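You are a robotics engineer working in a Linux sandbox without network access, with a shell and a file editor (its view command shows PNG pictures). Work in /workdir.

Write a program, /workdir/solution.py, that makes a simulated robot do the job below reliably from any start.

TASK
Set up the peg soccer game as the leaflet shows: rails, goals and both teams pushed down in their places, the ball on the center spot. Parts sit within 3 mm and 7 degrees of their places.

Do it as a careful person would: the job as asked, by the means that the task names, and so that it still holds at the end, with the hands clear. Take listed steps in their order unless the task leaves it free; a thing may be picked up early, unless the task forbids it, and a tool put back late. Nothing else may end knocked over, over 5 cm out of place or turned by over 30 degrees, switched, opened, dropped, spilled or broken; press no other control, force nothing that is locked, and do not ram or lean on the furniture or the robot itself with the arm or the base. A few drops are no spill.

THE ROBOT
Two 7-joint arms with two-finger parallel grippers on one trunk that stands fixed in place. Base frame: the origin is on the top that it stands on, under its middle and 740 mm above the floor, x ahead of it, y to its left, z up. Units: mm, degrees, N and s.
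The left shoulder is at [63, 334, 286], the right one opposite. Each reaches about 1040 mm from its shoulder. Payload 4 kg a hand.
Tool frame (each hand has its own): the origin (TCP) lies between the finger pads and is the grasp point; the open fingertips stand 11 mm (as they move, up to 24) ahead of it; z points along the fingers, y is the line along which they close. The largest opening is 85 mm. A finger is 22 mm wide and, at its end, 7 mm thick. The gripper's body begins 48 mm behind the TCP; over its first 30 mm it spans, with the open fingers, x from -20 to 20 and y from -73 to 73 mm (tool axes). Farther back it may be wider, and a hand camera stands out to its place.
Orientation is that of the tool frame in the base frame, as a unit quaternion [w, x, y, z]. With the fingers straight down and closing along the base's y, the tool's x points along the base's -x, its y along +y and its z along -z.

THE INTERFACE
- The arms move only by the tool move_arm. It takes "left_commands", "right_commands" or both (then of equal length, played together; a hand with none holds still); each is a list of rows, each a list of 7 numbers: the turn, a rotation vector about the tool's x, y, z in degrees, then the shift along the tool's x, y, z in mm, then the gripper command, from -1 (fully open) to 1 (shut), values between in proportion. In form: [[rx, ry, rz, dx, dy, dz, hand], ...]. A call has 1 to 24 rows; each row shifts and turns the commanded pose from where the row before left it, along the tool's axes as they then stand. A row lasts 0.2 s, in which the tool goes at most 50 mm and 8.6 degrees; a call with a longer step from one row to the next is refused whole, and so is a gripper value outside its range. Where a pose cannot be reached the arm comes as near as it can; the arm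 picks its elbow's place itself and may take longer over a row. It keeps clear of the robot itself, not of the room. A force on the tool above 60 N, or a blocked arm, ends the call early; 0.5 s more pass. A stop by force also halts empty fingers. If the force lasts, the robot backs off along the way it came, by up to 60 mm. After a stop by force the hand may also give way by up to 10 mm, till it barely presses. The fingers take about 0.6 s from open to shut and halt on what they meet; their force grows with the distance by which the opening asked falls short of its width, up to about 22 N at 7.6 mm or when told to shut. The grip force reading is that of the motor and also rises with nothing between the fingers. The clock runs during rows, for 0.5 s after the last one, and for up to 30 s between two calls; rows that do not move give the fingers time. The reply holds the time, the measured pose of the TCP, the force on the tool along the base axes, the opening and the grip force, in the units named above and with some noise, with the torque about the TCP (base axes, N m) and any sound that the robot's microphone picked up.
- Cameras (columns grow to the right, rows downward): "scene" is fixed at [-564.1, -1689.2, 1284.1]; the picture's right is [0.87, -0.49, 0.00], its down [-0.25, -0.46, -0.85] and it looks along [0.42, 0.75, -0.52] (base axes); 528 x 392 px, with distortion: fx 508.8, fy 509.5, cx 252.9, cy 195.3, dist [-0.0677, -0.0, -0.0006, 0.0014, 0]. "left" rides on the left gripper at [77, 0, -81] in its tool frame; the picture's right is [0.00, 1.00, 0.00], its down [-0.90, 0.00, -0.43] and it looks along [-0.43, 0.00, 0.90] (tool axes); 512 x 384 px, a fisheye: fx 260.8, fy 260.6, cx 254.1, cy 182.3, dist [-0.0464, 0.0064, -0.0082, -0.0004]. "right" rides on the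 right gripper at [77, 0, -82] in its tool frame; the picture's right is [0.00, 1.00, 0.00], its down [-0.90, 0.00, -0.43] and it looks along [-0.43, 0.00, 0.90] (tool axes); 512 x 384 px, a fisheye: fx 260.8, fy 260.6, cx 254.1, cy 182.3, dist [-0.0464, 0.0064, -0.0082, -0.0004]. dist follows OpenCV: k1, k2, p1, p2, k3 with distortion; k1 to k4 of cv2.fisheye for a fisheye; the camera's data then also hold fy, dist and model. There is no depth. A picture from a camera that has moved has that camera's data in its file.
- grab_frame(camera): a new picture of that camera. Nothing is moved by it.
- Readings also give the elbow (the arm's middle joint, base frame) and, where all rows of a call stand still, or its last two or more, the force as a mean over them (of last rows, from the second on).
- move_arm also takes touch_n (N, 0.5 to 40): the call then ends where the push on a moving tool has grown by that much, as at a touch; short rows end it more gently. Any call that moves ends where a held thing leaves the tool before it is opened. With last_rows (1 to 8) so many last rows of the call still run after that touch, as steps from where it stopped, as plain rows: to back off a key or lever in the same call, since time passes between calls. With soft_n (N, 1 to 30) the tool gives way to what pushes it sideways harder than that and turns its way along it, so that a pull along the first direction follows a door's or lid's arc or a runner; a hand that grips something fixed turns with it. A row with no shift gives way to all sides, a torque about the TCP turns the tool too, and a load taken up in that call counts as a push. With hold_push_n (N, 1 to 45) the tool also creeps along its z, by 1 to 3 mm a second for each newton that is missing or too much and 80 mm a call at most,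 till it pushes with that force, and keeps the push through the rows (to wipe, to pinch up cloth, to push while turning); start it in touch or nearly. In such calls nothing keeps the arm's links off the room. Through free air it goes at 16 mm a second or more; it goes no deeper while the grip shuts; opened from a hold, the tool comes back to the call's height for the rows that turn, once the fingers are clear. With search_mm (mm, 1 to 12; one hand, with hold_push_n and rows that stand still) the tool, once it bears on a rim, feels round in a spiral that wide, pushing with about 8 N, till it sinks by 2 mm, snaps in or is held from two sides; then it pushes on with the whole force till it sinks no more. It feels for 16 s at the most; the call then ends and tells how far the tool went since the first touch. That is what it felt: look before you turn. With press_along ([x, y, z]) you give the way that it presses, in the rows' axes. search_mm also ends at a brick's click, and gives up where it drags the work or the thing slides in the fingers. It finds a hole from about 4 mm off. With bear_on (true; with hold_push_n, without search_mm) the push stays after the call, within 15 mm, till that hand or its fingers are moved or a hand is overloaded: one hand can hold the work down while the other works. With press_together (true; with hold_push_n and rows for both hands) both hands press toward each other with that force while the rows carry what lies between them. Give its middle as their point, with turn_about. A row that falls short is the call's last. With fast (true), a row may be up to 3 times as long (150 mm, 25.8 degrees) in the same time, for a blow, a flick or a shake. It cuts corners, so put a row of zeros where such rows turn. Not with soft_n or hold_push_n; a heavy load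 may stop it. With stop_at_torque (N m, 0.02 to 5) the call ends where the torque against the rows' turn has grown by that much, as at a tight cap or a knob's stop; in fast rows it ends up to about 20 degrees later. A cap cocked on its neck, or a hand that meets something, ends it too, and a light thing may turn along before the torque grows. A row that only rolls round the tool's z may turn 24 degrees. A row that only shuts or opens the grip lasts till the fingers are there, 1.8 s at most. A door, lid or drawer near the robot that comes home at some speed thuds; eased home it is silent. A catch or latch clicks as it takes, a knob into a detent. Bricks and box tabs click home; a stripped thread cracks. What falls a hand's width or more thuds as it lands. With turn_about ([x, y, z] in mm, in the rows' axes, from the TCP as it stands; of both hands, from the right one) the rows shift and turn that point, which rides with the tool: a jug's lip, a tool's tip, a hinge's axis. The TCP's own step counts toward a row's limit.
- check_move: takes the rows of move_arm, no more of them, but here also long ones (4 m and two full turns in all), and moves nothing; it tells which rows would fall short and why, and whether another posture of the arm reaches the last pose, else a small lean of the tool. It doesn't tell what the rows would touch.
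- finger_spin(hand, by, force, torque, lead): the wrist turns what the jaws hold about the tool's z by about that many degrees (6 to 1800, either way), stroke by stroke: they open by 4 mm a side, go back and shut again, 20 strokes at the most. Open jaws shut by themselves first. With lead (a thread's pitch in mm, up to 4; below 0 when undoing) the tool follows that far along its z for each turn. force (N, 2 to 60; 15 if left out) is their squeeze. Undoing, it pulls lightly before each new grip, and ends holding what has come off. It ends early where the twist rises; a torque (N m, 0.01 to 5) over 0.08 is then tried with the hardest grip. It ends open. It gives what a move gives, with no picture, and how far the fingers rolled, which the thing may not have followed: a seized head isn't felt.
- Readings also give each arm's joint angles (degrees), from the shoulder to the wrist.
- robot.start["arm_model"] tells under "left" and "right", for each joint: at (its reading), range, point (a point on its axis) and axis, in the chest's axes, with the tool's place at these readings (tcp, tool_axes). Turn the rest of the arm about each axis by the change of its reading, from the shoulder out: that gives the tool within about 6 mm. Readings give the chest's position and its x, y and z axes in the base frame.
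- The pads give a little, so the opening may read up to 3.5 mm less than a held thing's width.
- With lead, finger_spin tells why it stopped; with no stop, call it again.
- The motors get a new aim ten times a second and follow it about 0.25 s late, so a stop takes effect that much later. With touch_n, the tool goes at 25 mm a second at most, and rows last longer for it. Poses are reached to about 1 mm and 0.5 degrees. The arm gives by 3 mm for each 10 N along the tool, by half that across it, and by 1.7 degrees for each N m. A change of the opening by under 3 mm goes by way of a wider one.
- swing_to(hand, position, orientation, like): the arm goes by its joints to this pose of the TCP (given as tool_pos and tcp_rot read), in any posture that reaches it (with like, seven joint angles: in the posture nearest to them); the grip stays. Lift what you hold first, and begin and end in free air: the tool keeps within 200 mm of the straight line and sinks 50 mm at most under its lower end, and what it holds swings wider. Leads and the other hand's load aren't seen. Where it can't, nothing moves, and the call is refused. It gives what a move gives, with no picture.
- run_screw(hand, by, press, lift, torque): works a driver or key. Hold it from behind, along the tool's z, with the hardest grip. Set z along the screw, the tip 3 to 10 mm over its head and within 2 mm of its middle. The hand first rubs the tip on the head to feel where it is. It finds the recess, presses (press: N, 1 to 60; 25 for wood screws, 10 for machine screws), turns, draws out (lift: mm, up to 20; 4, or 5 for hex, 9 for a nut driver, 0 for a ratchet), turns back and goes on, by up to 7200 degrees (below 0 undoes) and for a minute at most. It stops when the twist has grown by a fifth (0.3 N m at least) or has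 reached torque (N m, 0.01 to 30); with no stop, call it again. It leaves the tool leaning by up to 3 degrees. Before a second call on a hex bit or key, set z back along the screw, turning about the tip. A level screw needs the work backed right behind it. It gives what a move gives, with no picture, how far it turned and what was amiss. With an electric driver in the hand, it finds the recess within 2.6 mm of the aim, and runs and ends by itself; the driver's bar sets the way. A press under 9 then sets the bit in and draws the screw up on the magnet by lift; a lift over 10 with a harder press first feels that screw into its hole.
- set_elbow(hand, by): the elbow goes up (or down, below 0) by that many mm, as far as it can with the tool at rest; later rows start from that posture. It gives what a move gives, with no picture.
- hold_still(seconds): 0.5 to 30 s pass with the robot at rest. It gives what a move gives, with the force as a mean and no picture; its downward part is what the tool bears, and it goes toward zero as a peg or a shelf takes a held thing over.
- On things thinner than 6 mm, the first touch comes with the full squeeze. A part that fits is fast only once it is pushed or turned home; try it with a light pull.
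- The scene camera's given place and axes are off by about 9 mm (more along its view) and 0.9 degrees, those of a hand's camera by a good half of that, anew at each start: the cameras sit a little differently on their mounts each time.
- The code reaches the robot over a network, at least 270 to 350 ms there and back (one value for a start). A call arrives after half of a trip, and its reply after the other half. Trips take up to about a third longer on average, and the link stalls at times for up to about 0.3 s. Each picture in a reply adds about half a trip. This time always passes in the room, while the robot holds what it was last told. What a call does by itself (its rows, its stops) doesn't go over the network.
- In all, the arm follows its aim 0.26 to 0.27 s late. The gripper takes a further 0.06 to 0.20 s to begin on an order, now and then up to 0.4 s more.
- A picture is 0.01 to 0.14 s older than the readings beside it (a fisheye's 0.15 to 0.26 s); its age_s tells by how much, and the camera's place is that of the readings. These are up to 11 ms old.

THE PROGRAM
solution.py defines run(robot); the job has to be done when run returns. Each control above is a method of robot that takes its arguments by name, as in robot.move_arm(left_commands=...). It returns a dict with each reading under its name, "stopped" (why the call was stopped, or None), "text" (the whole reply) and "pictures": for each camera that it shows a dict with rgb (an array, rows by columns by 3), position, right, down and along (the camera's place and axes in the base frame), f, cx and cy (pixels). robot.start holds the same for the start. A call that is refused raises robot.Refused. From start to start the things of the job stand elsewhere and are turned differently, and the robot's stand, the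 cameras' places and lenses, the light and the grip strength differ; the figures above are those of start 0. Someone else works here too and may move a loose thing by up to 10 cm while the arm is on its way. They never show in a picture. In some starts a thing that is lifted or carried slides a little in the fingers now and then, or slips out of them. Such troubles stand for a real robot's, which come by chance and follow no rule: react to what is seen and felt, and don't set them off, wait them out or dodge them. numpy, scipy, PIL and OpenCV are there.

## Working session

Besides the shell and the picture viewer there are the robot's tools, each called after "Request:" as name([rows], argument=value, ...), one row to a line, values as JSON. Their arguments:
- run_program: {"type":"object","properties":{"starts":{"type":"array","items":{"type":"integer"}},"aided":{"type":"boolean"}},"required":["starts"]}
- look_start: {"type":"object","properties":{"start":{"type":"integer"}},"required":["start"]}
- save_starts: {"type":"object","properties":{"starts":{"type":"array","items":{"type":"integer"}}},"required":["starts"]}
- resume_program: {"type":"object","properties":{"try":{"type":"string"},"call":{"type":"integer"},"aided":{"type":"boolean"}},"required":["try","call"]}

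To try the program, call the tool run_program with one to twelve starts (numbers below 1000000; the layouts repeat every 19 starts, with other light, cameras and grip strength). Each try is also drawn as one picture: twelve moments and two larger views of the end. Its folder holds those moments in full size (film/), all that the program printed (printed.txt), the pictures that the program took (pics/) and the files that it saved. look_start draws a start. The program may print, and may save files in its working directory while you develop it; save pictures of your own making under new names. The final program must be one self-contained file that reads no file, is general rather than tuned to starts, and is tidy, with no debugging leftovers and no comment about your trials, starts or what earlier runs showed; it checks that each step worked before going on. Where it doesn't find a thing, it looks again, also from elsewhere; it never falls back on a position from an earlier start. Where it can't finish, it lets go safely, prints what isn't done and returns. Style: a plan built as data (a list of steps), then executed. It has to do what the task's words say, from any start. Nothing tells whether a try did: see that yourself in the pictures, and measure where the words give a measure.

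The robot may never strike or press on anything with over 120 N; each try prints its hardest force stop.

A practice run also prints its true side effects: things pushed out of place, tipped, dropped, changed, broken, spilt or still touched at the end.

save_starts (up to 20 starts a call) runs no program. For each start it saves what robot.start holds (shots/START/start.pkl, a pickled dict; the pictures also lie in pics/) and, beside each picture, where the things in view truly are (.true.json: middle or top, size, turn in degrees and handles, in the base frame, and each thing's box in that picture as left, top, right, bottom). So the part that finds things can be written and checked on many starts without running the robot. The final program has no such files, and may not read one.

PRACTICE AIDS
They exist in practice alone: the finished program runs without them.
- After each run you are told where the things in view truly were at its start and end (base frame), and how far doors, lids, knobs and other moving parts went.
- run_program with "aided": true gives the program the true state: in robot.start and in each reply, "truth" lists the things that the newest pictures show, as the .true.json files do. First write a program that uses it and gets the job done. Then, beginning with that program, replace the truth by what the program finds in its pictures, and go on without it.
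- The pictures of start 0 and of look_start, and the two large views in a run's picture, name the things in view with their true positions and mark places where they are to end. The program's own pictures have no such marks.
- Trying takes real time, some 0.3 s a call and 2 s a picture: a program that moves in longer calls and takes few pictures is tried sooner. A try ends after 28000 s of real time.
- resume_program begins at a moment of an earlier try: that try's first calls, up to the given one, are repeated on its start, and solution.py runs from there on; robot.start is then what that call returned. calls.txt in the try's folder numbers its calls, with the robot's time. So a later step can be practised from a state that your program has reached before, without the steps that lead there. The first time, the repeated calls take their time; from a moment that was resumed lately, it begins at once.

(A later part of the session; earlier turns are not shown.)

```bash
cd /workdir && cat src/d_arm.py src/e_room.py
```

```text
# ---------------------------------------------------------------- an arm

ROW_SHIFT, ROW_TURN, ROWS_PER_CALL = 45.0, 8.3, 24
ROLL_LIMIT = 163.0
SAFE_HEIGHT = 335.0
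LOW_THINGS = block((-2000, 2000), (-2000, 2000), (0, 58))


class Arm:
    """One arm: its readings, its commanded pose (aim), its camera, and the part it holds (in the tool frame).

    origin is that part as it lay before; unsure means that the way it is held has yet to be measured;
    failed lists the poses at which something went wrong, so that others are preferred."""

    def __init__(self, robot, name):
        self.robot, self.name = robot, name
        model = robot.start["arm_model"][name]
        self.base = np.array(model["point"][0][:2])
        self.shoulder = np.array([*self.base, robot.start["chest position"][2]])
        self.roll_sign = -np.sign(np.dot(model["axis"][6], model["tool_axes"][2]))
        self.note(robot.start)
        self.aim, self.doubt = self.pose, np.full(2, 2.0)
        self.command = -1.0
        self.gains = white_balance(robot.start["pictures"][name]["rgb"])
        self.mount = CAMERA_MOUNT
        self.held, self.held_width, self.origin, self.unsure = None, 0.0, None, False
        self.failed = []

    def note(self, reply):
        w, x, y, z = reply[self.name + "_tcp_rot"]
        self.pose = frame(reply[self.name + "_tool_pos"], Rotation.from_quat([x, y, z, w]).as_matrix())
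        self.opening = reply[self.name + "_gripper_width"]
        self.force = np.array(reply.get(self.name + "_mean force", reply[self.name + "_force"]))
        self.torque = np.array(reply[self.name + "_ft_torque"])
        self.joints = np.array(reply[self.name + "_joint angles"])
        self.elbow = np.array(reply[self.name + "_elbow"])

    def blocks(self):
        """The room that the arm takes, as the other arm has to see it."""
        wrist = carry(self.pose, (0, 0, -HAND_LENGTH))
        hand = hand_blocks(self.opening) + (self.held.blocks() if self.held else [])
        return [rod(self.shoulder, self.elbow, 55), rod(self.elbow, wrist, 50), *(item.at(self.pose) for item in hand)]

    def beads(self):
        beads = hand_beads(round(self.opening))
        return np.vstack([beads, self.held.beads()]) if self.held else beads

    def wrist_of(self, poses):
        return poses[..., :3, 3] - HAND_LENGTH * poses[..., :3, 2] - self.shoulder

    def roll_of(self, poses):
        """The hand's roll from the middle of the last joint's range."""
        across, along = poses[..., :3, 0], poses[..., :3, 2]
        upright = across[..., :2] + along[..., :2] * across[..., 2:] / (1.001 - along[..., 2:])
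        return wrap(bearing(upright) - bearing(self.wrist_of(poses)))

    def roll(self):
        """The hand's present roll, which the joints show to be more than half a turn at times."""
        by_joints = self.roll_sign * (self.joints[6] + self.joints[4] * np.cos(np.radians(self.joints[5])))
        return by_joints + wrap(self.roll_of(self.aim) - by_joints)

    def strain(self, poses):
        """0 for an easy pose, rising to 1 at the edge of the arm's reach; more beyond it."""
        poses = np.asarray(poses)
        wrist = self.wrist_of(poses)
        length, out = norm(wrist), norm(wrist[:, :2])
        cosine = (FOREARM ** 2 + length ** 2 - UPPER_ARM ** 2) / (2 * FOREARM * length)
        slope = np.arctan2(wrist[:, 2], out) - np.arccos(np.clip(cosine, -1, 1))
        forearm = np.c_[unit(wrist[:, :2]) * np.cos(slope)[:, None], np.sin(slope)]
        bend = angle_between(forearm, poses[:, :3, 2])
        return np.max([0 * out, (length - 620) / 95, (330 - length) / 72, (260 - out) / 80, (bend - 90) / 20], 0)

    def effort(self, poses):
        """A cost for taking the hand to each pose; infinite where it cannot be held."""
        roll = self.roll_of(poses)
        strain = np.maximum(self.strain(poses), (np.abs(roll) - ROLL_LIMIT + 35) / 35)
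        cost = 2 * strain ** 2 + np.abs(roll - self.roll()) / 300
        for pose in self.failed:
            alike = np.sum(poses[:, :3, :3] * pose[:3, :3], (1, 2)) > 1 + 2 * np.cos(np.radians(20))
            cost += 3 * (alike & (norm(poses[:, :3, 3] - pose[:3, 3]) < 60))
        return np.where((strain < 1) & (poses[:, 2, 2] < -0.45), cost, np.inf)

    def rows_through(self, poses, shift_per_row=np.inf, turn_per_row=np.inf):
        path = [self.aim]
        for goal in poses:
            start, step = path[-1], inverse(path[-1]) @ goal
            count = int(max(norm(step[:3, 3]) / shift_per_row, norm(turn_of(step)) / turn_per_row)) + 1
            path += [blend(start, goal, (k + 1) / count) for k in range(count)]
        steps = [inverse(a) @ b for a, b in zip(path, path[1:])]
        return path, [[*map(float, turn_of(s)), *map(float, s[:3, 3]), self.command] for s in steps]

    def can_follow(self, poses):
        if len(poses) > ROWS_PER_CALL:
            chosen = np.linspace(0, len(poses) - 4, ROWS_PER_CALL - 3).round().astype(int)
            poses = [poses[k] for k in chosen] + poses[-3:]
        try:
            reply = self.robot.check_move(**{self.name + "_commands": self.rows_through(poses)[1]})
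        except self.robot.Refused:
            return False
        return "fall short" not in reply["text"]

    def move(self, poses, pace=ROW_SHIFT, rest=0, touch=None):
        """Goes through the poses. Gives the reason if the robot stopped early, else None."""
        path, rows = self.rows_through(poses, pace, min(ROW_TURN, 1 + pace / 2))
        path += path[-1:] * rest
        rows += [[0.0] * 6 + [self.command]] * rest
        options = {} if touch is None else {"touch_n": float(touch)}
        size = int(np.ceil(len(rows) / np.ceil(len(rows) / ROWS_PER_CALL)))
        for first in range(0, len(rows), size):
            try:
                reply = self.robot.move_arm(**{self.name + "_commands": rows[first:first + size]}, **options)
            except self.robot.Refused as refusal:
                return str(refusal)
            self.note(reply)
            stopped = self.track_aim(path[first:first + size + 1], reply)
            if self.held and self.opening < self.held_width - 4.5:
                kind, self.held = self.held.kind, None
                points = np.array(path)[:first + size + 1, :3, 3]
                earlier = points[max(norm(points - self.pose[:3, 3]).argmin() - 4, 0)]
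                self.fingers(self.held_width + 16)
                raise Lost(kind, earlier)
            if stopped:
                return stopped
        return None

    def track_aim(self, path, reply):
        """Keeps the estimate of the commanded pose, about which the real one wanders a little."""
        if reply["stopped"] and "row's line" in reply["stopped"]:
            fine = [blend(a, b, share) for a, b in zip(path, path[1:]) for share in np.linspace(0, 1, 11)]
            self.aim = min(fine, key=lambda pose: norm(pose[:3, 3] - self.pose[:3, 3]))
            return reply["stopped"]
        length = norm(path[-1][:3, 3] - path[0][:3, 3])
        error = inverse(path[-1]) @ self.pose
        if reply["stopped"] or norm(error[:3, 3]) > 12 + length / 50 or norm(turn_of(error)) > 3:
            self.aim, self.doubt = self.pose, np.ones(2)
            return reply["stopped"] or "it fell short"
        self.aim = path[-1]
        if norm(self.force) < 2.5 and not np.allclose(path[0], path[-1]):
            noise = 0.6 if norm(path[-1][:3, 3] - path[max(len(path) - 6, 0)][:3, 3]) < 25 else 3.0
            self.doubt = self.doubt + (0.02 + (length / 130) ** 2, 0.02)
            gains = self.doubt / (self.doubt + noise)
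            self.aim = self.aim @ shift(*(gains[0] * error[:3, 3])) @ turn(*(gains[1] * turn_of(error)))
            self.doubt = self.doubt * (1 - gains)
        return None

    def go(self, poses, pace=ROW_SHIFT, rest=0, touch=None):
        stopped = self.move(poses, pace, rest, touch)
        if stopped:
            self.failed.append(poses[-1])
            raise Trouble(f"the {self.name} arm did not arrive: {stopped}")

    def set_opening(self, opening):
        self.command = float(np.clip(1 - 2 * opening / FULL_OPENING, -1, 1))

    def fingers(self, opening):
        self.set_opening(opening)
        self.move([self.aim], rest=1)

    def lift(self, height, pace=15.0):
        self.go([shift(z=height) @ self.aim], pace, rest=2)

    def back_off(self, distance):
        self.go([backed_off(self.aim, distance)], 15, rest=2)

    def raise_elbow(self):
        """Brings the joints to a plain posture with the elbow up; the hand, which has to be in free air, stays."""
        x, y, z, w = Rotation.from_matrix(self.aim[:3, :3]).as_quat().tolist()
        like = [-abs(bearing(self.aim[:2, 3] - self.base)), 10, 0, 80, 0, 90, self.roll_sign * self.roll()]
        with suppress(self.robot.Refused):
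            self.note(self.robot.swing_to(hand=self.name, position=self.aim[:3, 3].tolist(), orientation=[w, x, y, z],
                                          like=[float(angle) for angle in like]))
            self.aim, self.doubt = self.pose, np.ones(2)

    def picture(self):
        picture = self.robot.grab_frame(camera=self.name)["pictures"][self.name]
        return View(picture, self.gains, self.pose, self.mount, self.opening, self.name)

    def crossing(self, goal, height, bow):
        """Poses from here to the goal that pass at the given height, with the wrist circling the base.

        bow pulls the middle of the way toward the base (or pushes it out), in mm."""
        start = self.aim
        heading, lean = zip(heading_and_lean(start), heading_and_lean(goal))
        wrist = self.wrist_of(np.array([start, goal]))
        out, around = norm(wrist[:, :2]), bearing(wrist)
        roll = self.roll() + wrap(heading[0] - around[0] - self.roll()), wrap(heading[1] - around[1])
        levels = max(height, start[2, 3]), max(height, goal[2, 3])
        length = max(np.hypot(out[1] - out[0], out.max() * np.radians(around[1] - around[0])), 2 * abs(bow))
        twist = np.hypot(roll[1] - roll[0] + around[1] - around[0], norm(lean[1] - lean[0]))
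        count = int(max(np.hypot(length, levels[1] - levels[0]) / (ROW_SHIFT - 8), twist / (ROW_TURN - 0.5))) + 1
        poses = []
        for share in np.linspace(0, 1, count + 1):
            def between(pair):
                return pair[0] + share * (pair[1] - pair[0])

            pose = hand_pose((0, 0, 0), between(around) + between(roll), between(lean))
            radius = between(out) - bow * np.sin(np.pi * share)
            pose[:3, 3] = self.shoulder + carry(turn(z=between(around)), (radius, 0, 0)) + HAND_LENGTH * pose[:3, 2]
            pose[2, 3] = between(levels)
            poses.append(pose)
        return poses + [goal]

    def route(self, goal, then, blocks):
        """The lowest clear way to the goal from which the hand can go on through then; None if there is none."""
        beads = self.beads()
        least = min(3.0, gaps([self.aim, goal], beads, blocks).min() - 1)
        ways = product((14, 5), (100, 125, 150, 190, 250, SAFE_HEIGHT, 390), (0, 50, 110, -60))
        lowest = min(self.aim[2, 3], goal[2, 3])
        for wanted, height, bow in sorted(ways, key=lambda way: max(way[1], lowest) + abs(way[2]) - 30 * way[0]):
            poses = self.crossing(goal, height, bow)
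            if gaps(poses[:-1], beads, blocks + [LOW_THINGS]).min() < wanted:
                continue
            dense = np.array(self.rows_through(poses, 16)[0])
            if (self.strain(dense).max() < max(1.15, self.strain([self.aim])[0] + 0.05)
                    and gaps(dense, beads, blocks).min() >= least):
                if self.can_follow([*poses, *then]):
                    return poses
                if not self.can_follow([*self.crossing(goal, SAFE_HEIGHT, 0), *then]):
                    break
        return None

    def step_out(self, blocks):
        """If the hand is not free to rise, takes it sideways to where it is; tells whether it has moved."""
        beads, home = self.beads(), bearing(self.base - self.aim[:2, 3])
        least = min(3.0, gaps([self.aim], beads, blocks)[0] - 1)
        for length, angle in [(0, 0), *product((50, 100, 150), (0, 45, -45, 90, -90, 135, -135))]:
            aside = shift(*carry(turn(z=home + angle), (length, 0, 0))) @ self.aim
            way = [aside, shift(z=max(SAFE_HEIGHT - aside[2, 3], 0)) @ aside]
            if gaps(self.rows_through(way, 12)[0], beads, blocks).min() >= least and self.can_follow(way):
                if length:
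                    self.go([aside], 20, rest=1)
                return length > 0
        return False


# ---------------------------------------------------------------- what is known about the table

UNSEEN_LEAFLET = [block((0, 330), (-290, 290), (-200, 0)).at(shift(-30) @ SHEET)]
OTHER_KIT = [block((-350, 500), (beyond, 2000), (0, top)) for beyond, top in ((84, 25), (110, 90), (220, 275))]


class Room:
    """The boards, the leaflet and the parts, as last seen."""

    def __init__(self, bases):
        self.fixtures = MAST + [rod((*base, 0), (*base, 290), 48) for base in bases]
        self.pitch = Board("pitch", board_shape(100, 150, PITCH_TOP), PITCH_MARKS, PITCH_SLOTS)
        self.rack = Board("rack", board_shape(120, 64.8, BOARD_TOP), RACK_MARKS, RACK_SLOTS)
        self.stand = Board("team stand", board_shape(150, 45, BOARD_TOP), STAND_MARKS, STAND_SLOTS)
        self.leaflet = None
        self.parts = []

    def boards(self):
        return [board.block() for board in (self.pitch, self.rack, self.stand) if board.pose is not None]

    def blocks(self, without=()):
        """Everything that stands on the table, with wide margins for what has not been seen yet."""
        blocks = self.fixtures + self.boards()
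        blocks += [item for part in self.parts if part not in without for item in part.blocks()]
        if self.pitch.pose is None:
            return blocks + [block((0, 2000), (-2000, 2000), (0, 280))]
        pitch = frame(self.pitch.pose[:3, 3])
        leaflet = pitch @ shift(165) if self.leaflet is None else self.leaflet
        beyond = (UNSEEN_LEAFLET if self.leaflet is None else LEAFLET_BLOCKS) + WALL_BLOCKS
        blocks += [item.at(leaflet) for item in beyond]
        rack = pitch @ shift(y=250) if self.rack.pose is None else frame(self.rack.pose[:3, 3])
        return blocks + [item.at(rack) for item in OTHER_KIT]

    def loose(self, kind):
        return [part for part in self.parts if part.kind is kind and not part.placed]

    def lacks(self, kind):
        return sum(part.kind is kind for part in self.parts) < kind.count

    def move_board(self, board, pose):
        for part in self.parts:
            if part.board is board:
                part.pose = pose @ inverse(board.pose) @ part.pose
        board.pose = pose

    def fit_board(self, board, views, start, freedom, blocks=()):
        inside = [part for part in self.parts if part.board is board]
        if board is self.pitch:
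            blocks = [*blocks, *(item for part in self.parts for item in part.blocks())]
            match = partial(match_pitch, blocks=blocks)
        else:
            pieces = [(carry(inverse(board.pose) @ part.pose, points), colours)
                      for part in inside for points, colours in part.kind.shape.pieces]
            others = [item for part in self.parts if part not in inside for item in part.blocks()]
            match = Shape(board.shape.pieces + pieces, []).matcher([*blocks, *others])
        fit = refine(match, views, start, freedom)
        trace("board", board.name, fit.pose[:2, 3], bearing(fit.pose[:3, 0]), fit.share, fit.hits)
        return fit

    def update_board(self, board, views, blocks=(), freedom=(sliding, (2, 2, 1.5))):
        """Fits the board's pose to the views, searching for it if it has been moved; tells whether that worked."""
        fit = self.fit_board(board, views, board.pose, freedom, blocks)
        if fit.share < 0.65:
            yaws = bearing(board.pose[:3, 0]) + np.arange(-45, 46, 3)
            start = search(views, board.marks, board.pose[:2, 3], 140, yaws, 3.0)[1]
            moved = self.fit_board(board, views, start, ON_TABLE, blocks)
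            if moved.share > max(fit.share + 0.1, 0.55) and moved.hits > fit.hits:
                fit = moved
        if fit.share < 0.45 or fit.hits < 40:
            return False
        self.move_board(board, fit.pose)
        return True

    def update_boards(self, views, point):
        """Brings the poses of the boards near the point up to date."""
        for board in (self.pitch, self.rack, self.stand):
            if board.block().distance(point) < 80:
                self.update_board(board, views)

    def find_rack(self, views):
        rack = self.rack
        self.parts = [part for part in self.parts if part.board is not rack]
        score, rack.pose = search(views, RACK_MARKS + LONG_RAIL_MARKS, self.pitch.pose[:2, 3], 420, range(0, 360, 4))
        self.parts += [Part(kind, rack.pose @ place, rack) for kind in RACK_SLOTS for place in RACK_SLOTS[kind]]
        return score > 0.5 and self.update_board(rack, views_of(views, rack.pose[:3, 3]), (), ON_TABLE)

    def find_stand(self, views):
        self.parts = [part for part in self.parts if part.board is not self.stand]
        score, self.stand.pose = search(views, STAND_MARKS, self.pitch.pose[:2, 3], 420, range(0, 180, 4))
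        if score < 0.5 or not self.update_board(self.stand, views_of(views, self.stand.pose[:3, 3]), (), ON_TABLE):
            return False
        for place in STAND_SLOTS[GOAL]:
            goal = Part(GOAL, self.stand.pose @ place, self.stand)
            fit = refine(GOAL_SHAPE.matcher(self.boards()), views_of(views, goal.middle), goal.pose,
                         (sliding, (1, 1, 1)), (3, 2.5))
            if fit.share > 0.42:
                self.parts.append(goal)
        return len(self.loose(GOAL)) == GOAL.count

    def find_small_parts(self, views, centre, reach):
        """Replaces what is known of the loose players and the ball near the centre by what the views show."""
        self.parts = [part for part in self.parts if part.placed or not part.kind.round
                      or np.abs(part.middle[:2] - centre[:2]).max() > reach - 10 or not views_of(views, part.middle)]
        for part in find_small_parts(views, centre, reach, self.boards(), self.blocks()):
            trace("found", part.kind.name, part.middle, angle_between(part.pose[:3, 2], UP), part.support)
            self.parts.append(part)
        for kind in SMALL_PARTS:
            ranked = sorted((part for part in self.parts if part.kind is kind), key=lambda part: -part.support)
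            surplus = ranked[kind.count:]
            self.parts = [part for part in self.parts if part not in surplus or part.support > 0.65]

    def lines(self):
        """Thin blocks along the boards' edges and the rack's long slots, which could pass for a rail's edges."""
        lines = [block((-100, 100), (y - 3, y + 3), (BOARD_TOP, BOARD_TOP)).at(self.rack.pose) for y in (-51, -17)]
        for item, way, z in product(self.boards(), ((1, 0), (-1, 0), (0, 1), (0, -1)), (-1, 1)):
            side = np.array([*way, z])
            lines.append(Block(item.pose @ shift(*side * item.half), item.half * (side == 0)))
        return lines

    def find_fallen(self, kind, views, start, reach):
        """Finds a rail or a goal within reach of a pose; it may also have dropped into one of its slots."""
        point = carry(start, kind.shape.middle)
        self.update_boards(views, point)
        slots = [Part(kind, board.pose @ place, None if board is self.pitch else board)
                 for board in (self.pitch, self.rack, self.stand) for place in board.slots.get(kind, ())]
        slots = [slot for slot in slots if norm(slot.middle - point) < reach + 40
                 and not any(part.stands_at(slot.pose) for part in self.parts)]
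        known = [item for part in self.parts for item in part.blocks()] + self.fixtures + self.lines()
        views = [view.without(known) for view in views]
        starts = [start, *search_fallen(kind, views, point, reach, self.boards())]
        fit = fit_fallen(kind, views, starts, self.boards(), [slot.pose for slot in slots])
        trace("fallen", kind.name, carry(fit.pose, kind.shape.middle), fit.pose[:3, 0], fit.pose[:3, 2], fit.share, fit.hits)
        part = Part(kind, fit.pose)
        part = next((slot for slot in slots if part.stands_at(slot.pose)), part)
        part.support = fit.share
        return part

    def on_table(self, point):
        """Whether the point is well inside the table's edges."""
        return point[0] > 100 and point[1] > self.pitch.pose[1, 3] - 340

    def free_spots(self):
        """Upright poses on the table round the pitch, well away from everything and from the table's edge."""
        spots = [self.pitch.pose @ shift(x, y) for x in range(-230, 231, 23) for y in range(-335, 141, 25)]
        points = np.array([spot[:3, 3] + 12 * UP for spot in spots])
        room = np.min([item.distance(points) for item in self.blocks()], 0)
        merit = np.minimum(room, 70) - norm(points - self.pitch.pose[:3, 3]) / 10
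        chosen = []
        for k in np.argsort(-merit):
            if room[k] > 35 and all(norm(points[k] - points[other]) > 45 for other in chosen):
                chosen.append(k)
        return [spots[k] for k in chosen[:14]]
```

```bash
cd /workdir && cat src/f_cell.py && sed -n 108,215p src/c_parts.py
```

```text
# ---------------------------------------------------------------- moving about and looking

SURVEY_SPOTS = [(0, 255), (-210, 60), (-200, -240), (-20, -300), (190, -310)]
FURTHER_SPOTS = [(120, 0), (-130, -120), (130, -190), (-150, 190), (280, -280), (-130, -340), (-270, -130), (170, 240)]


class Cell:
    """Both arms in the room."""

    def __init__(self, robot):
        self.robot = robot
        self.arms = [Arm(robot, "left"), Arm(robot, "right")]
        self.room = Room([arm.base for arm in self.arms])
        self.active = None

    def other(self, arm):
        return self.arms[1 - self.arms.index(arm)]

    def free_arms(self):
        return [arm for arm in self.arms if not arm.held]

    def obstacles(self, arm, without=()):
        """What the arm has to avoid once the other one has made way, which it does unless it holds a part."""
        other = self.other(arm)
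        busy = other.blocks() if other.held else [rod(other.shoulder, other.shoulder + 450 * UP, 60)]
        return [TABLE] + self.room.blocks(without) + busy

    def travel(self, arm, goal, rest=3, then=()):
        """Takes the hand to the goal, if it can go on from there through then."""
        other = self.other(arm)
        if self.active is not arm and not other.held:
            self.active = other
            self.park(other)
        self.active = arm
        blocks = [TABLE] + self.room.blocks() + other.blocks()
        poses = arm.route(goal, then, blocks) or (arm.step_out(blocks) and arm.route(goal, then, blocks))
        if not poses:
            raise NoWay(f"the {arm.name} hand finds no clear way")
        if poses[-2][2, 3] > goal[2, 3] + 5:
            arm.go(poses[:-1], rest=1)
            arm.go([goal], 20, rest=rest)
        else:
            arm.go(poses, rest=rest)

    def park(self, arm):
        heading = np.sign(arm.base[1]) * 58
        spot = carry(flat(*arm.base, heading), (370, 0, SAFE_HEIGHT))
        if norm(arm.aim[:3, 3] - spot) > 30:
            self.travel(arm, hand_pose(spot, heading + np.clip(arm.roll(), -90, 90)), rest=0)

    def untangle(self):
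        """Parks both arms in a plain posture, which leaves most ways open."""
        for arm in sorted(self.arms, key=lambda arm: arm is not self.active):
            with suppress(NoWay):
                self.park(arm)
                arm.lift(90, ROW_SHIFT)
                arm.raise_elbow()

    def first_reachable(self, choices, purpose):
        """Goes to the cheapest choice (cost, arm, pose, further poses, ...) that can be reached; gives it."""
        tried = []
        for choice in sorted(choices, key=lambda choice: choice[0]):
            _, arm, pose, then = choice[:4]
            if any(arm is a and norm(turn_of(inverse(p) @ pose)) < 18 for a, p in tried):
                continue
            try:
                self.travel(arm, pose, then=then)
                return choice
            except NoWay:
                trace("no way", arm.name, pose[:3, 3], heading_and_lean(pose))
                tried.append((arm, pose))
                if len(tried) == 12:
                    break
        raise NoWay(f"no hand can get there {purpose}")

    def look(self, point, distance, heading=None, tilt=0.0, arms=None):
        """Takes a picture of the point, as nearly from the given side and as steeply as the arms can."""
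        poses, costs = [], []
        for turned, tilted, scale in product(range(0, 360, 15), (0, -15, 15, 30), (1, 1.3, 1.7)):
            pose = hand_pose((0, 0, 0), turned + (heading or 0)) @ turn(y=-tilt - tilted)
            pose[:3, 3] = point - carry(pose @ CAMERA_MOUNT, distance * scale * unit((0, -0.16, 1)))
            poses.append(pose)
            costs.append(abs(tilted) / 20 + 3 * (scale - 1) + (heading is not None) * abs(wrap(turned)) / 35)
        poses, choices = np.array(poses), []
        for arm in arms or self.free_arms():
            total = costs + arm.effort(poses) + (arm is not self.active) * 1.0
            able = np.isfinite(total)
            clear = gaps(poses[able], arm.beads(), self.obstacles(arm) + [LOW_THINGS]) > 20
            choices += [(cost, arm, pose, ()) for cost, pose in zip(total[able][clear], poses[able][clear])]
        return self.first_reachable(choices, "to look")[1].picture()

    def look_round(self, point, distance, count=2, tilt=0.0):
        """Pictures of the point from different sides."""
        views = [self.look(point, distance, None, tilt)]
        for angle in (100, -100, 180)[:count - 1]:
            with suppress(NoWay):
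                views.append(self.look(point, distance, bearing(views[0].eye - point) + angle, tilt))
        return views

    def find_pitch(self):
        """Finds the pitch roughly, in the first pictures or else in further ones."""
        pictures = self.robot.start["pictures"]
        views = [View(pictures["scene"], white_balance(pictures["scene"]["rgb"]))]
        views += [View(pictures[arm.name], arm.gains, arm.pose) for arm in self.arms]
        for arm in self.arms:
            arm.go([shift(z=max(0, SAFE_HEIGHT - arm.aim[2, 3])) @ arm.aim])
        for y in (0, -350, 350, None):
            score, pose = search(views, PITCH_MARKS, (400, 0), 600, range(0, 360, 10), 8.0)
            if score > 0.2:
                self.room.pitch.pose = pose
                return
            if y is not None:
                views = [self.look(np.array([340, y, 0]), 450, 180)]
        raise Trouble("the pitch is not to be found")

    def calibrate(self, arm):
        """Finds where the arm's camera sits, and with it where the pitch is; gives the views."""
        pitch = self.room.pitch
        views = [self.look(carry(pitch.pose, (20, 0, 0)), 390, 180, 0, [arm])]
        score, pose = search(views, PITCH_MARKS, pitch.pose[:2, 3], 150, range(0, 360, 3), 3.0)
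        if score < 0.6:
            raise Trouble(f"the {arm.name} camera does not show the pitch")
        arm.mount, pitch.pose, _ = calibrate(views, arm.mount, pose)
        centre = carry(pitch.pose, (0, 0, PITCH_TOP))
        around, side = bearing(centre[:2] - arm.base), np.sign(arm.roll())
        for roll, tilt in ((120, 22), (20, -12), (-70, 15), (-130, -8)):
            views.append(self.look(centre, 230, around + side * roll, tilt, [arm]))
            arm.mount, pitch.pose, share = calibrate(views, arm.mount, pitch.pose)
        trace("calibrated", arm.name, pitch.pose[:2, 3], bearing(pitch.pose[:3, 0]), share)
        if share < 0.6:
            raise Trouble(f"the {arm.name} camera's views of the pitch do not agree")
        return views

    def read_leaflet(self, views):
        for distance, heading in ((210, 180), (170, 150), (260, 210)):
            fit = find_leaflet(views, self.room.pitch.pose)
            trace("leaflet", fit.pose[:2, 3], bearing(fit.pose[:3, 0]), fit.share)
            found = fit.share > 0.5
            self.room.leaflet = fit.pose if found else None
            point = carry(fit.pose, on_diagram(0, 0)) if found else self.room.pitch.pose[:3, 3] + (190, 0, 40)
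            views.append(self.look(point, distance if found else distance + 120, heading))
            line_up = found and read_line_up(views[-1:], fit.pose)
            if line_up:
                return line_up
        raise Trouble("the leaflet cannot be read")

    def look_at_spots(self, spots, distance):
        views = []
        for spot in spots:
            with suppress(NoWay):
                views.append(self.look(carry(self.room.pitch.pose, (*spot, 0)), distance))
        return views

    def survey(self):
        """Finds everything; gives the line-up that the leaflet shows."""
        room = self.room
        self.find_pitch()
        far, near = sorted(self.arms, key=lambda arm: -norm(arm.aim[:2, 3] - room.pitch.pose[:2, 3]))
        views = persist(self.calibrate, near) + persist(self.calibrate, far)
        line_up = self.read_leaflet(views)
        for spots, distance in ((SURVEY_SPOTS, 300), (FURTHER_SPOTS, 240)):
            views += self.look_at_spots(spots, distance)
            boards = room.find_rack(views) & room.find_stand(views)
            room.find_small_parts(views, carry(room.pitch.pose, (0, -80, 0)), 420)
            if boards and not any(map(room.lacks, SMALL_PARTS)):
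                break
        if not boards:
            raise Trouble("the rails and goals are not to be found")
        return line_up

    def find_again(self, point, reach=150):
        """Looks afresh at the small parts round a point."""
        point = np.array([point[0], point[1], 10.0])
        self.room.find_small_parts(self.look_round(point, 1.4 * reach + 60, 3), point, reach)

    def find_fallen(self, kind, point, reach=160):
        """Looks for a rail or a goal near the point; tells whether it is there."""
        point = np.array([point[0], point[1], 20.0])
        views = self.look_round(point, 1.2 * reach + 90, 4, 10)
        part = self.room.find_fallen(kind, views, shift(*point), reach)
        if part.support > 0.35:
            nearer = self.look_round(part.middle, 150 + 0.3 * kind.shape.size[0], 4, 15)
            part = self.room.find_fallen(kind, nearer, part.pose, 40)
            views += nearer
        if part.support < 0.58:
            return False
        self.room.parts.append(part)
        self.room.find_small_parts(views, part.middle, reach)
        return True

    def find_anywhere(self, kind):
        """Looks all over the table for parts of this kind."""
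        pitch = self.room.pitch.pose
        if kind.round:
            views = self.look_at_spots([(0, 0)] + SURVEY_SPOTS + FURTHER_SPOTS, 280)
            self.room.find_small_parts(views, carry(pitch, (0, -80, 0)), 440)
        else:
            any(self.find_fallen(kind, carry(pitch, (x, y, 0))) for x, y in ((0, 0), (0, 230), (-200, 50), (0, -230)))

    def check_board(self, board, view, blocks=()):
        """Brings a board's pose up to date, from further off if need be; tells whether it is where it was."""
        before = board.pose
        if self.room.update_board(board, [view], blocks):
            return norm(board.pose[:2, 3] - before[:2, 3]) < 6
        if not self.room.update_board(board, self.look_round(board.pose[:3, 3], 330)):
            raise Trouble(f"the {board.name} is not to be found")
        return False


def persist(action, *arguments):
    """Does something, and once more if it did not work."""
    with suppress(Trouble):
        return action(*arguments)
    return action(*arguments)

LONG_RAIL_SHAPE = rail_shape([((-130.5, 130.5), (11, 43)), ((-150, 150), (11, 27)), ((-150, -137.5), (11, 43)),
                              ((137.5, 150), (11, 43)), ((-99, -71), (0, 12)), ((71, 99), (0, 12))], ["wood"])
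END_RAIL_SHAPE = rail_shape([((-81.5, 81.5), (0, 32)), ((-100, 100), (16, 32)), ((-100, -88.5), (0, 32)),
                             ((88.5, 100), (0, 32))], ["wood", "yellow"])
GOAL_SHAPE = Shape([(points, ["plain"]) for points in (
    cuboid((-34, 34), (-5, 5), (60, 72)), turned([(4, 0), (4, 61)], -28), turned([(4, 0), (4, 61)], 28))],
    [block((-34, 34), (-5, 5), (60, 72)), rod((-28, 0, 4), (-28, 0, 60), 4), rod((28, 0, 4), (28, 0, 60), 4)])
BALL_SHAPE = Shape([(sphere(10, 10), ["plain"])], [Block(shift(z=10), (0, 0, 0), 10)])

TABLE = block((-2000, 2000), (-2000, 2000), (-99, 0))
BOARD_TOP = 16.0
RACK_MARKS = (marks_on(np.linspace(-108, 108, 7), (-56, -30, 0, 30, 56), BOARD_TOP, "wood", 3)
              + marks_on((-132, 132), (-55, -35, -15), BOARD_TOP, "wood", -1)
              + marks_on(np.linspace(-108, 108, 7), (-78, 84), BOARD_TOP, "wood", -1.5))
LONG_RAIL_MARKS = marks_on((-142, -130, 130, 142), (17, 51), 32, "wood", 1)
STAND_MARKS = (marks_on(np.linspace(-140, 140, 9), (-36, 0, 36), BOARD_TOP, "wood", 3)
               + marks_on(np.linspace(-140, 140, 9), (-56, 56), BOARD_TOP, "wood", -2)
               + marks_on((-161, 161), (-30, 0, 30), BOARD_TOP, "wood", -1))
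PAD_POINT = (0, 0, 14)
FALLEN_COST = 9
FROM_TOP, FROM_FOOT, FROM_FACES = turn(), turn(x=180), (turn(x=90), turn(x=-90))


@dataclass(eq=False)
class Grip:
    """A part's pose in the tool frame, its width between the pads, and the opening with which it is taken."""
    cost: float
    pose: np.ndarray
    width: float
    opening: float


def grip_at(cost, point, depth, width, tilt=0.0, side=FROM_TOP, margin=16):
    """The grip from this side in which the fingertips reach by depth past this point of the part."""
    tool = shift(*point) @ side @ turn(y=tilt) @ FINGERS_DOWN @ shift(z=depth - fingertip(width))
    return Grip(cost, inverse(tool), width, width + margin)


def edge_grips(top, depth, width, places):
    return [grip_at(abs(tilt) / 10 + abs(along) / 15, (along, 0, top), depth - abs(tilt) / 8, width, tilt)
            for along in places for tilt in (0, -12, 12, -25)]


def rail_grips(top, depth, far_places):
    """Grips by the upper edge and, for a rail that has fallen, by either edge or across its height."""
    grips = edge_grips(top, depth, 6, (0, -25, 25, -50, 50))
    for along in (0, 25, -25, 50, -50, *far_places, *np.negative(far_places)):
        cost = FALLEN_COST + abs(abs(along) - 50) / 40
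        for more, reach in ((0, 15), (1.5, 8)):
            grips += [grip_at(cost + more, (along, 0, z), reach, 6, 0, side)
                      for z, side in ((top, FROM_TOP), (top - 32, FROM_FOOT))]
        for (more, reach), side, margin in product(((0, 6), (0.5, 1.5), (2, 0)), FROM_FACES, (16, 8)):
            grips.append(grip_at(cost + more + 16 / margin - 1, (along, 0, top - 16), reach, 32, 0, side, margin))
    return grips


def goal_grips():
    """Grips by the bar and, for a goal that has fallen, across its posts."""
    return edge_grips(72, 18, 10, (0,)) + [
        grip_at(FALLEN_COST + abs(tilt) / 20 + (8 - reach) / 6 + abs(z - 34) / 15 + 14 / margin, (0, 0, z), reach, 64,
                tilt, turn(x=90) @ turn(z=spin), margin)
        for z, reach, tilt, spin, margin in product((34, 18), (8, 3.2, 1.5), (0, -30, 30), (90, -90), (14, 8))]


def player_grips():
    """Grips across the body and, for a player that lies in a tight spot, from head to foot."""
    grips = [grip_at(2 + abs(z - 25) / 8 + abs(abs(tilt) - 90) / 15, (0, 0, z), 6 - abs(abs(tilt) - 90) / 6, 18, tilt)
             for tilt in (-90, 90, -75, 75) for z in (25, 17, 33)]
    for tilt in (0, -10, 10, -20, 20, -30, 30, -38, 38, -45, -52, -58):
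        cos, sin = np.cos(np.radians(tilt)), abs(np.sin(np.radians(tilt)))
        for cost, depth, lowest in ((0, 14, 16), (0.5, 14, 21), (1, (6.5 - 11 * cos) / max(sin, 0.5), 15.5)):
            grips.append(grip_at(cost + abs(tilt) / 12, (0, 0, lowest + depth * cos + 11 * sin), depth, 18, tilt))
    return grips + [grip_at(FALLEN_COST + abs(aside) / 5, (aside, 0, 27), 6, 54, 0, side, 12)
                    for aside in (0, -6, 6) for side in FROM_FACES]


def ball_grips():
    return [grip_at(abs(tilt) / 10 + abs(aside) / 4 + 16 / margin - 1, (aside, 0, 10), 6 - abs(tilt) / 5.5, 20, tilt,
                    margin=margin) for tilt in (0, -10, 10, -20, 20) for aside in (0, -5, 5) for margin in (16, 8)]


@dataclass(eq=False)
class Kind:
    """A sort of part. Its frame has z up from the middle of its foot, and y across its width.

    feet: where along x it enters its place; rims: at what heights over that place it can catch;
    play: how far off (x, y) it still goes in."""
    name: str
    count: int
    colour: str
    shape: Shape
    width: float
    grips: list
    feet: tuple
    rims: tuple
    play: tuple

    @property
    def depth(self):
        return max(self.rims)

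    def from_rim(self, height):
        return min(abs(height - rim) for rim in self.rims)

    @property
    def round(self):
        return len(self.feet) == 1
```

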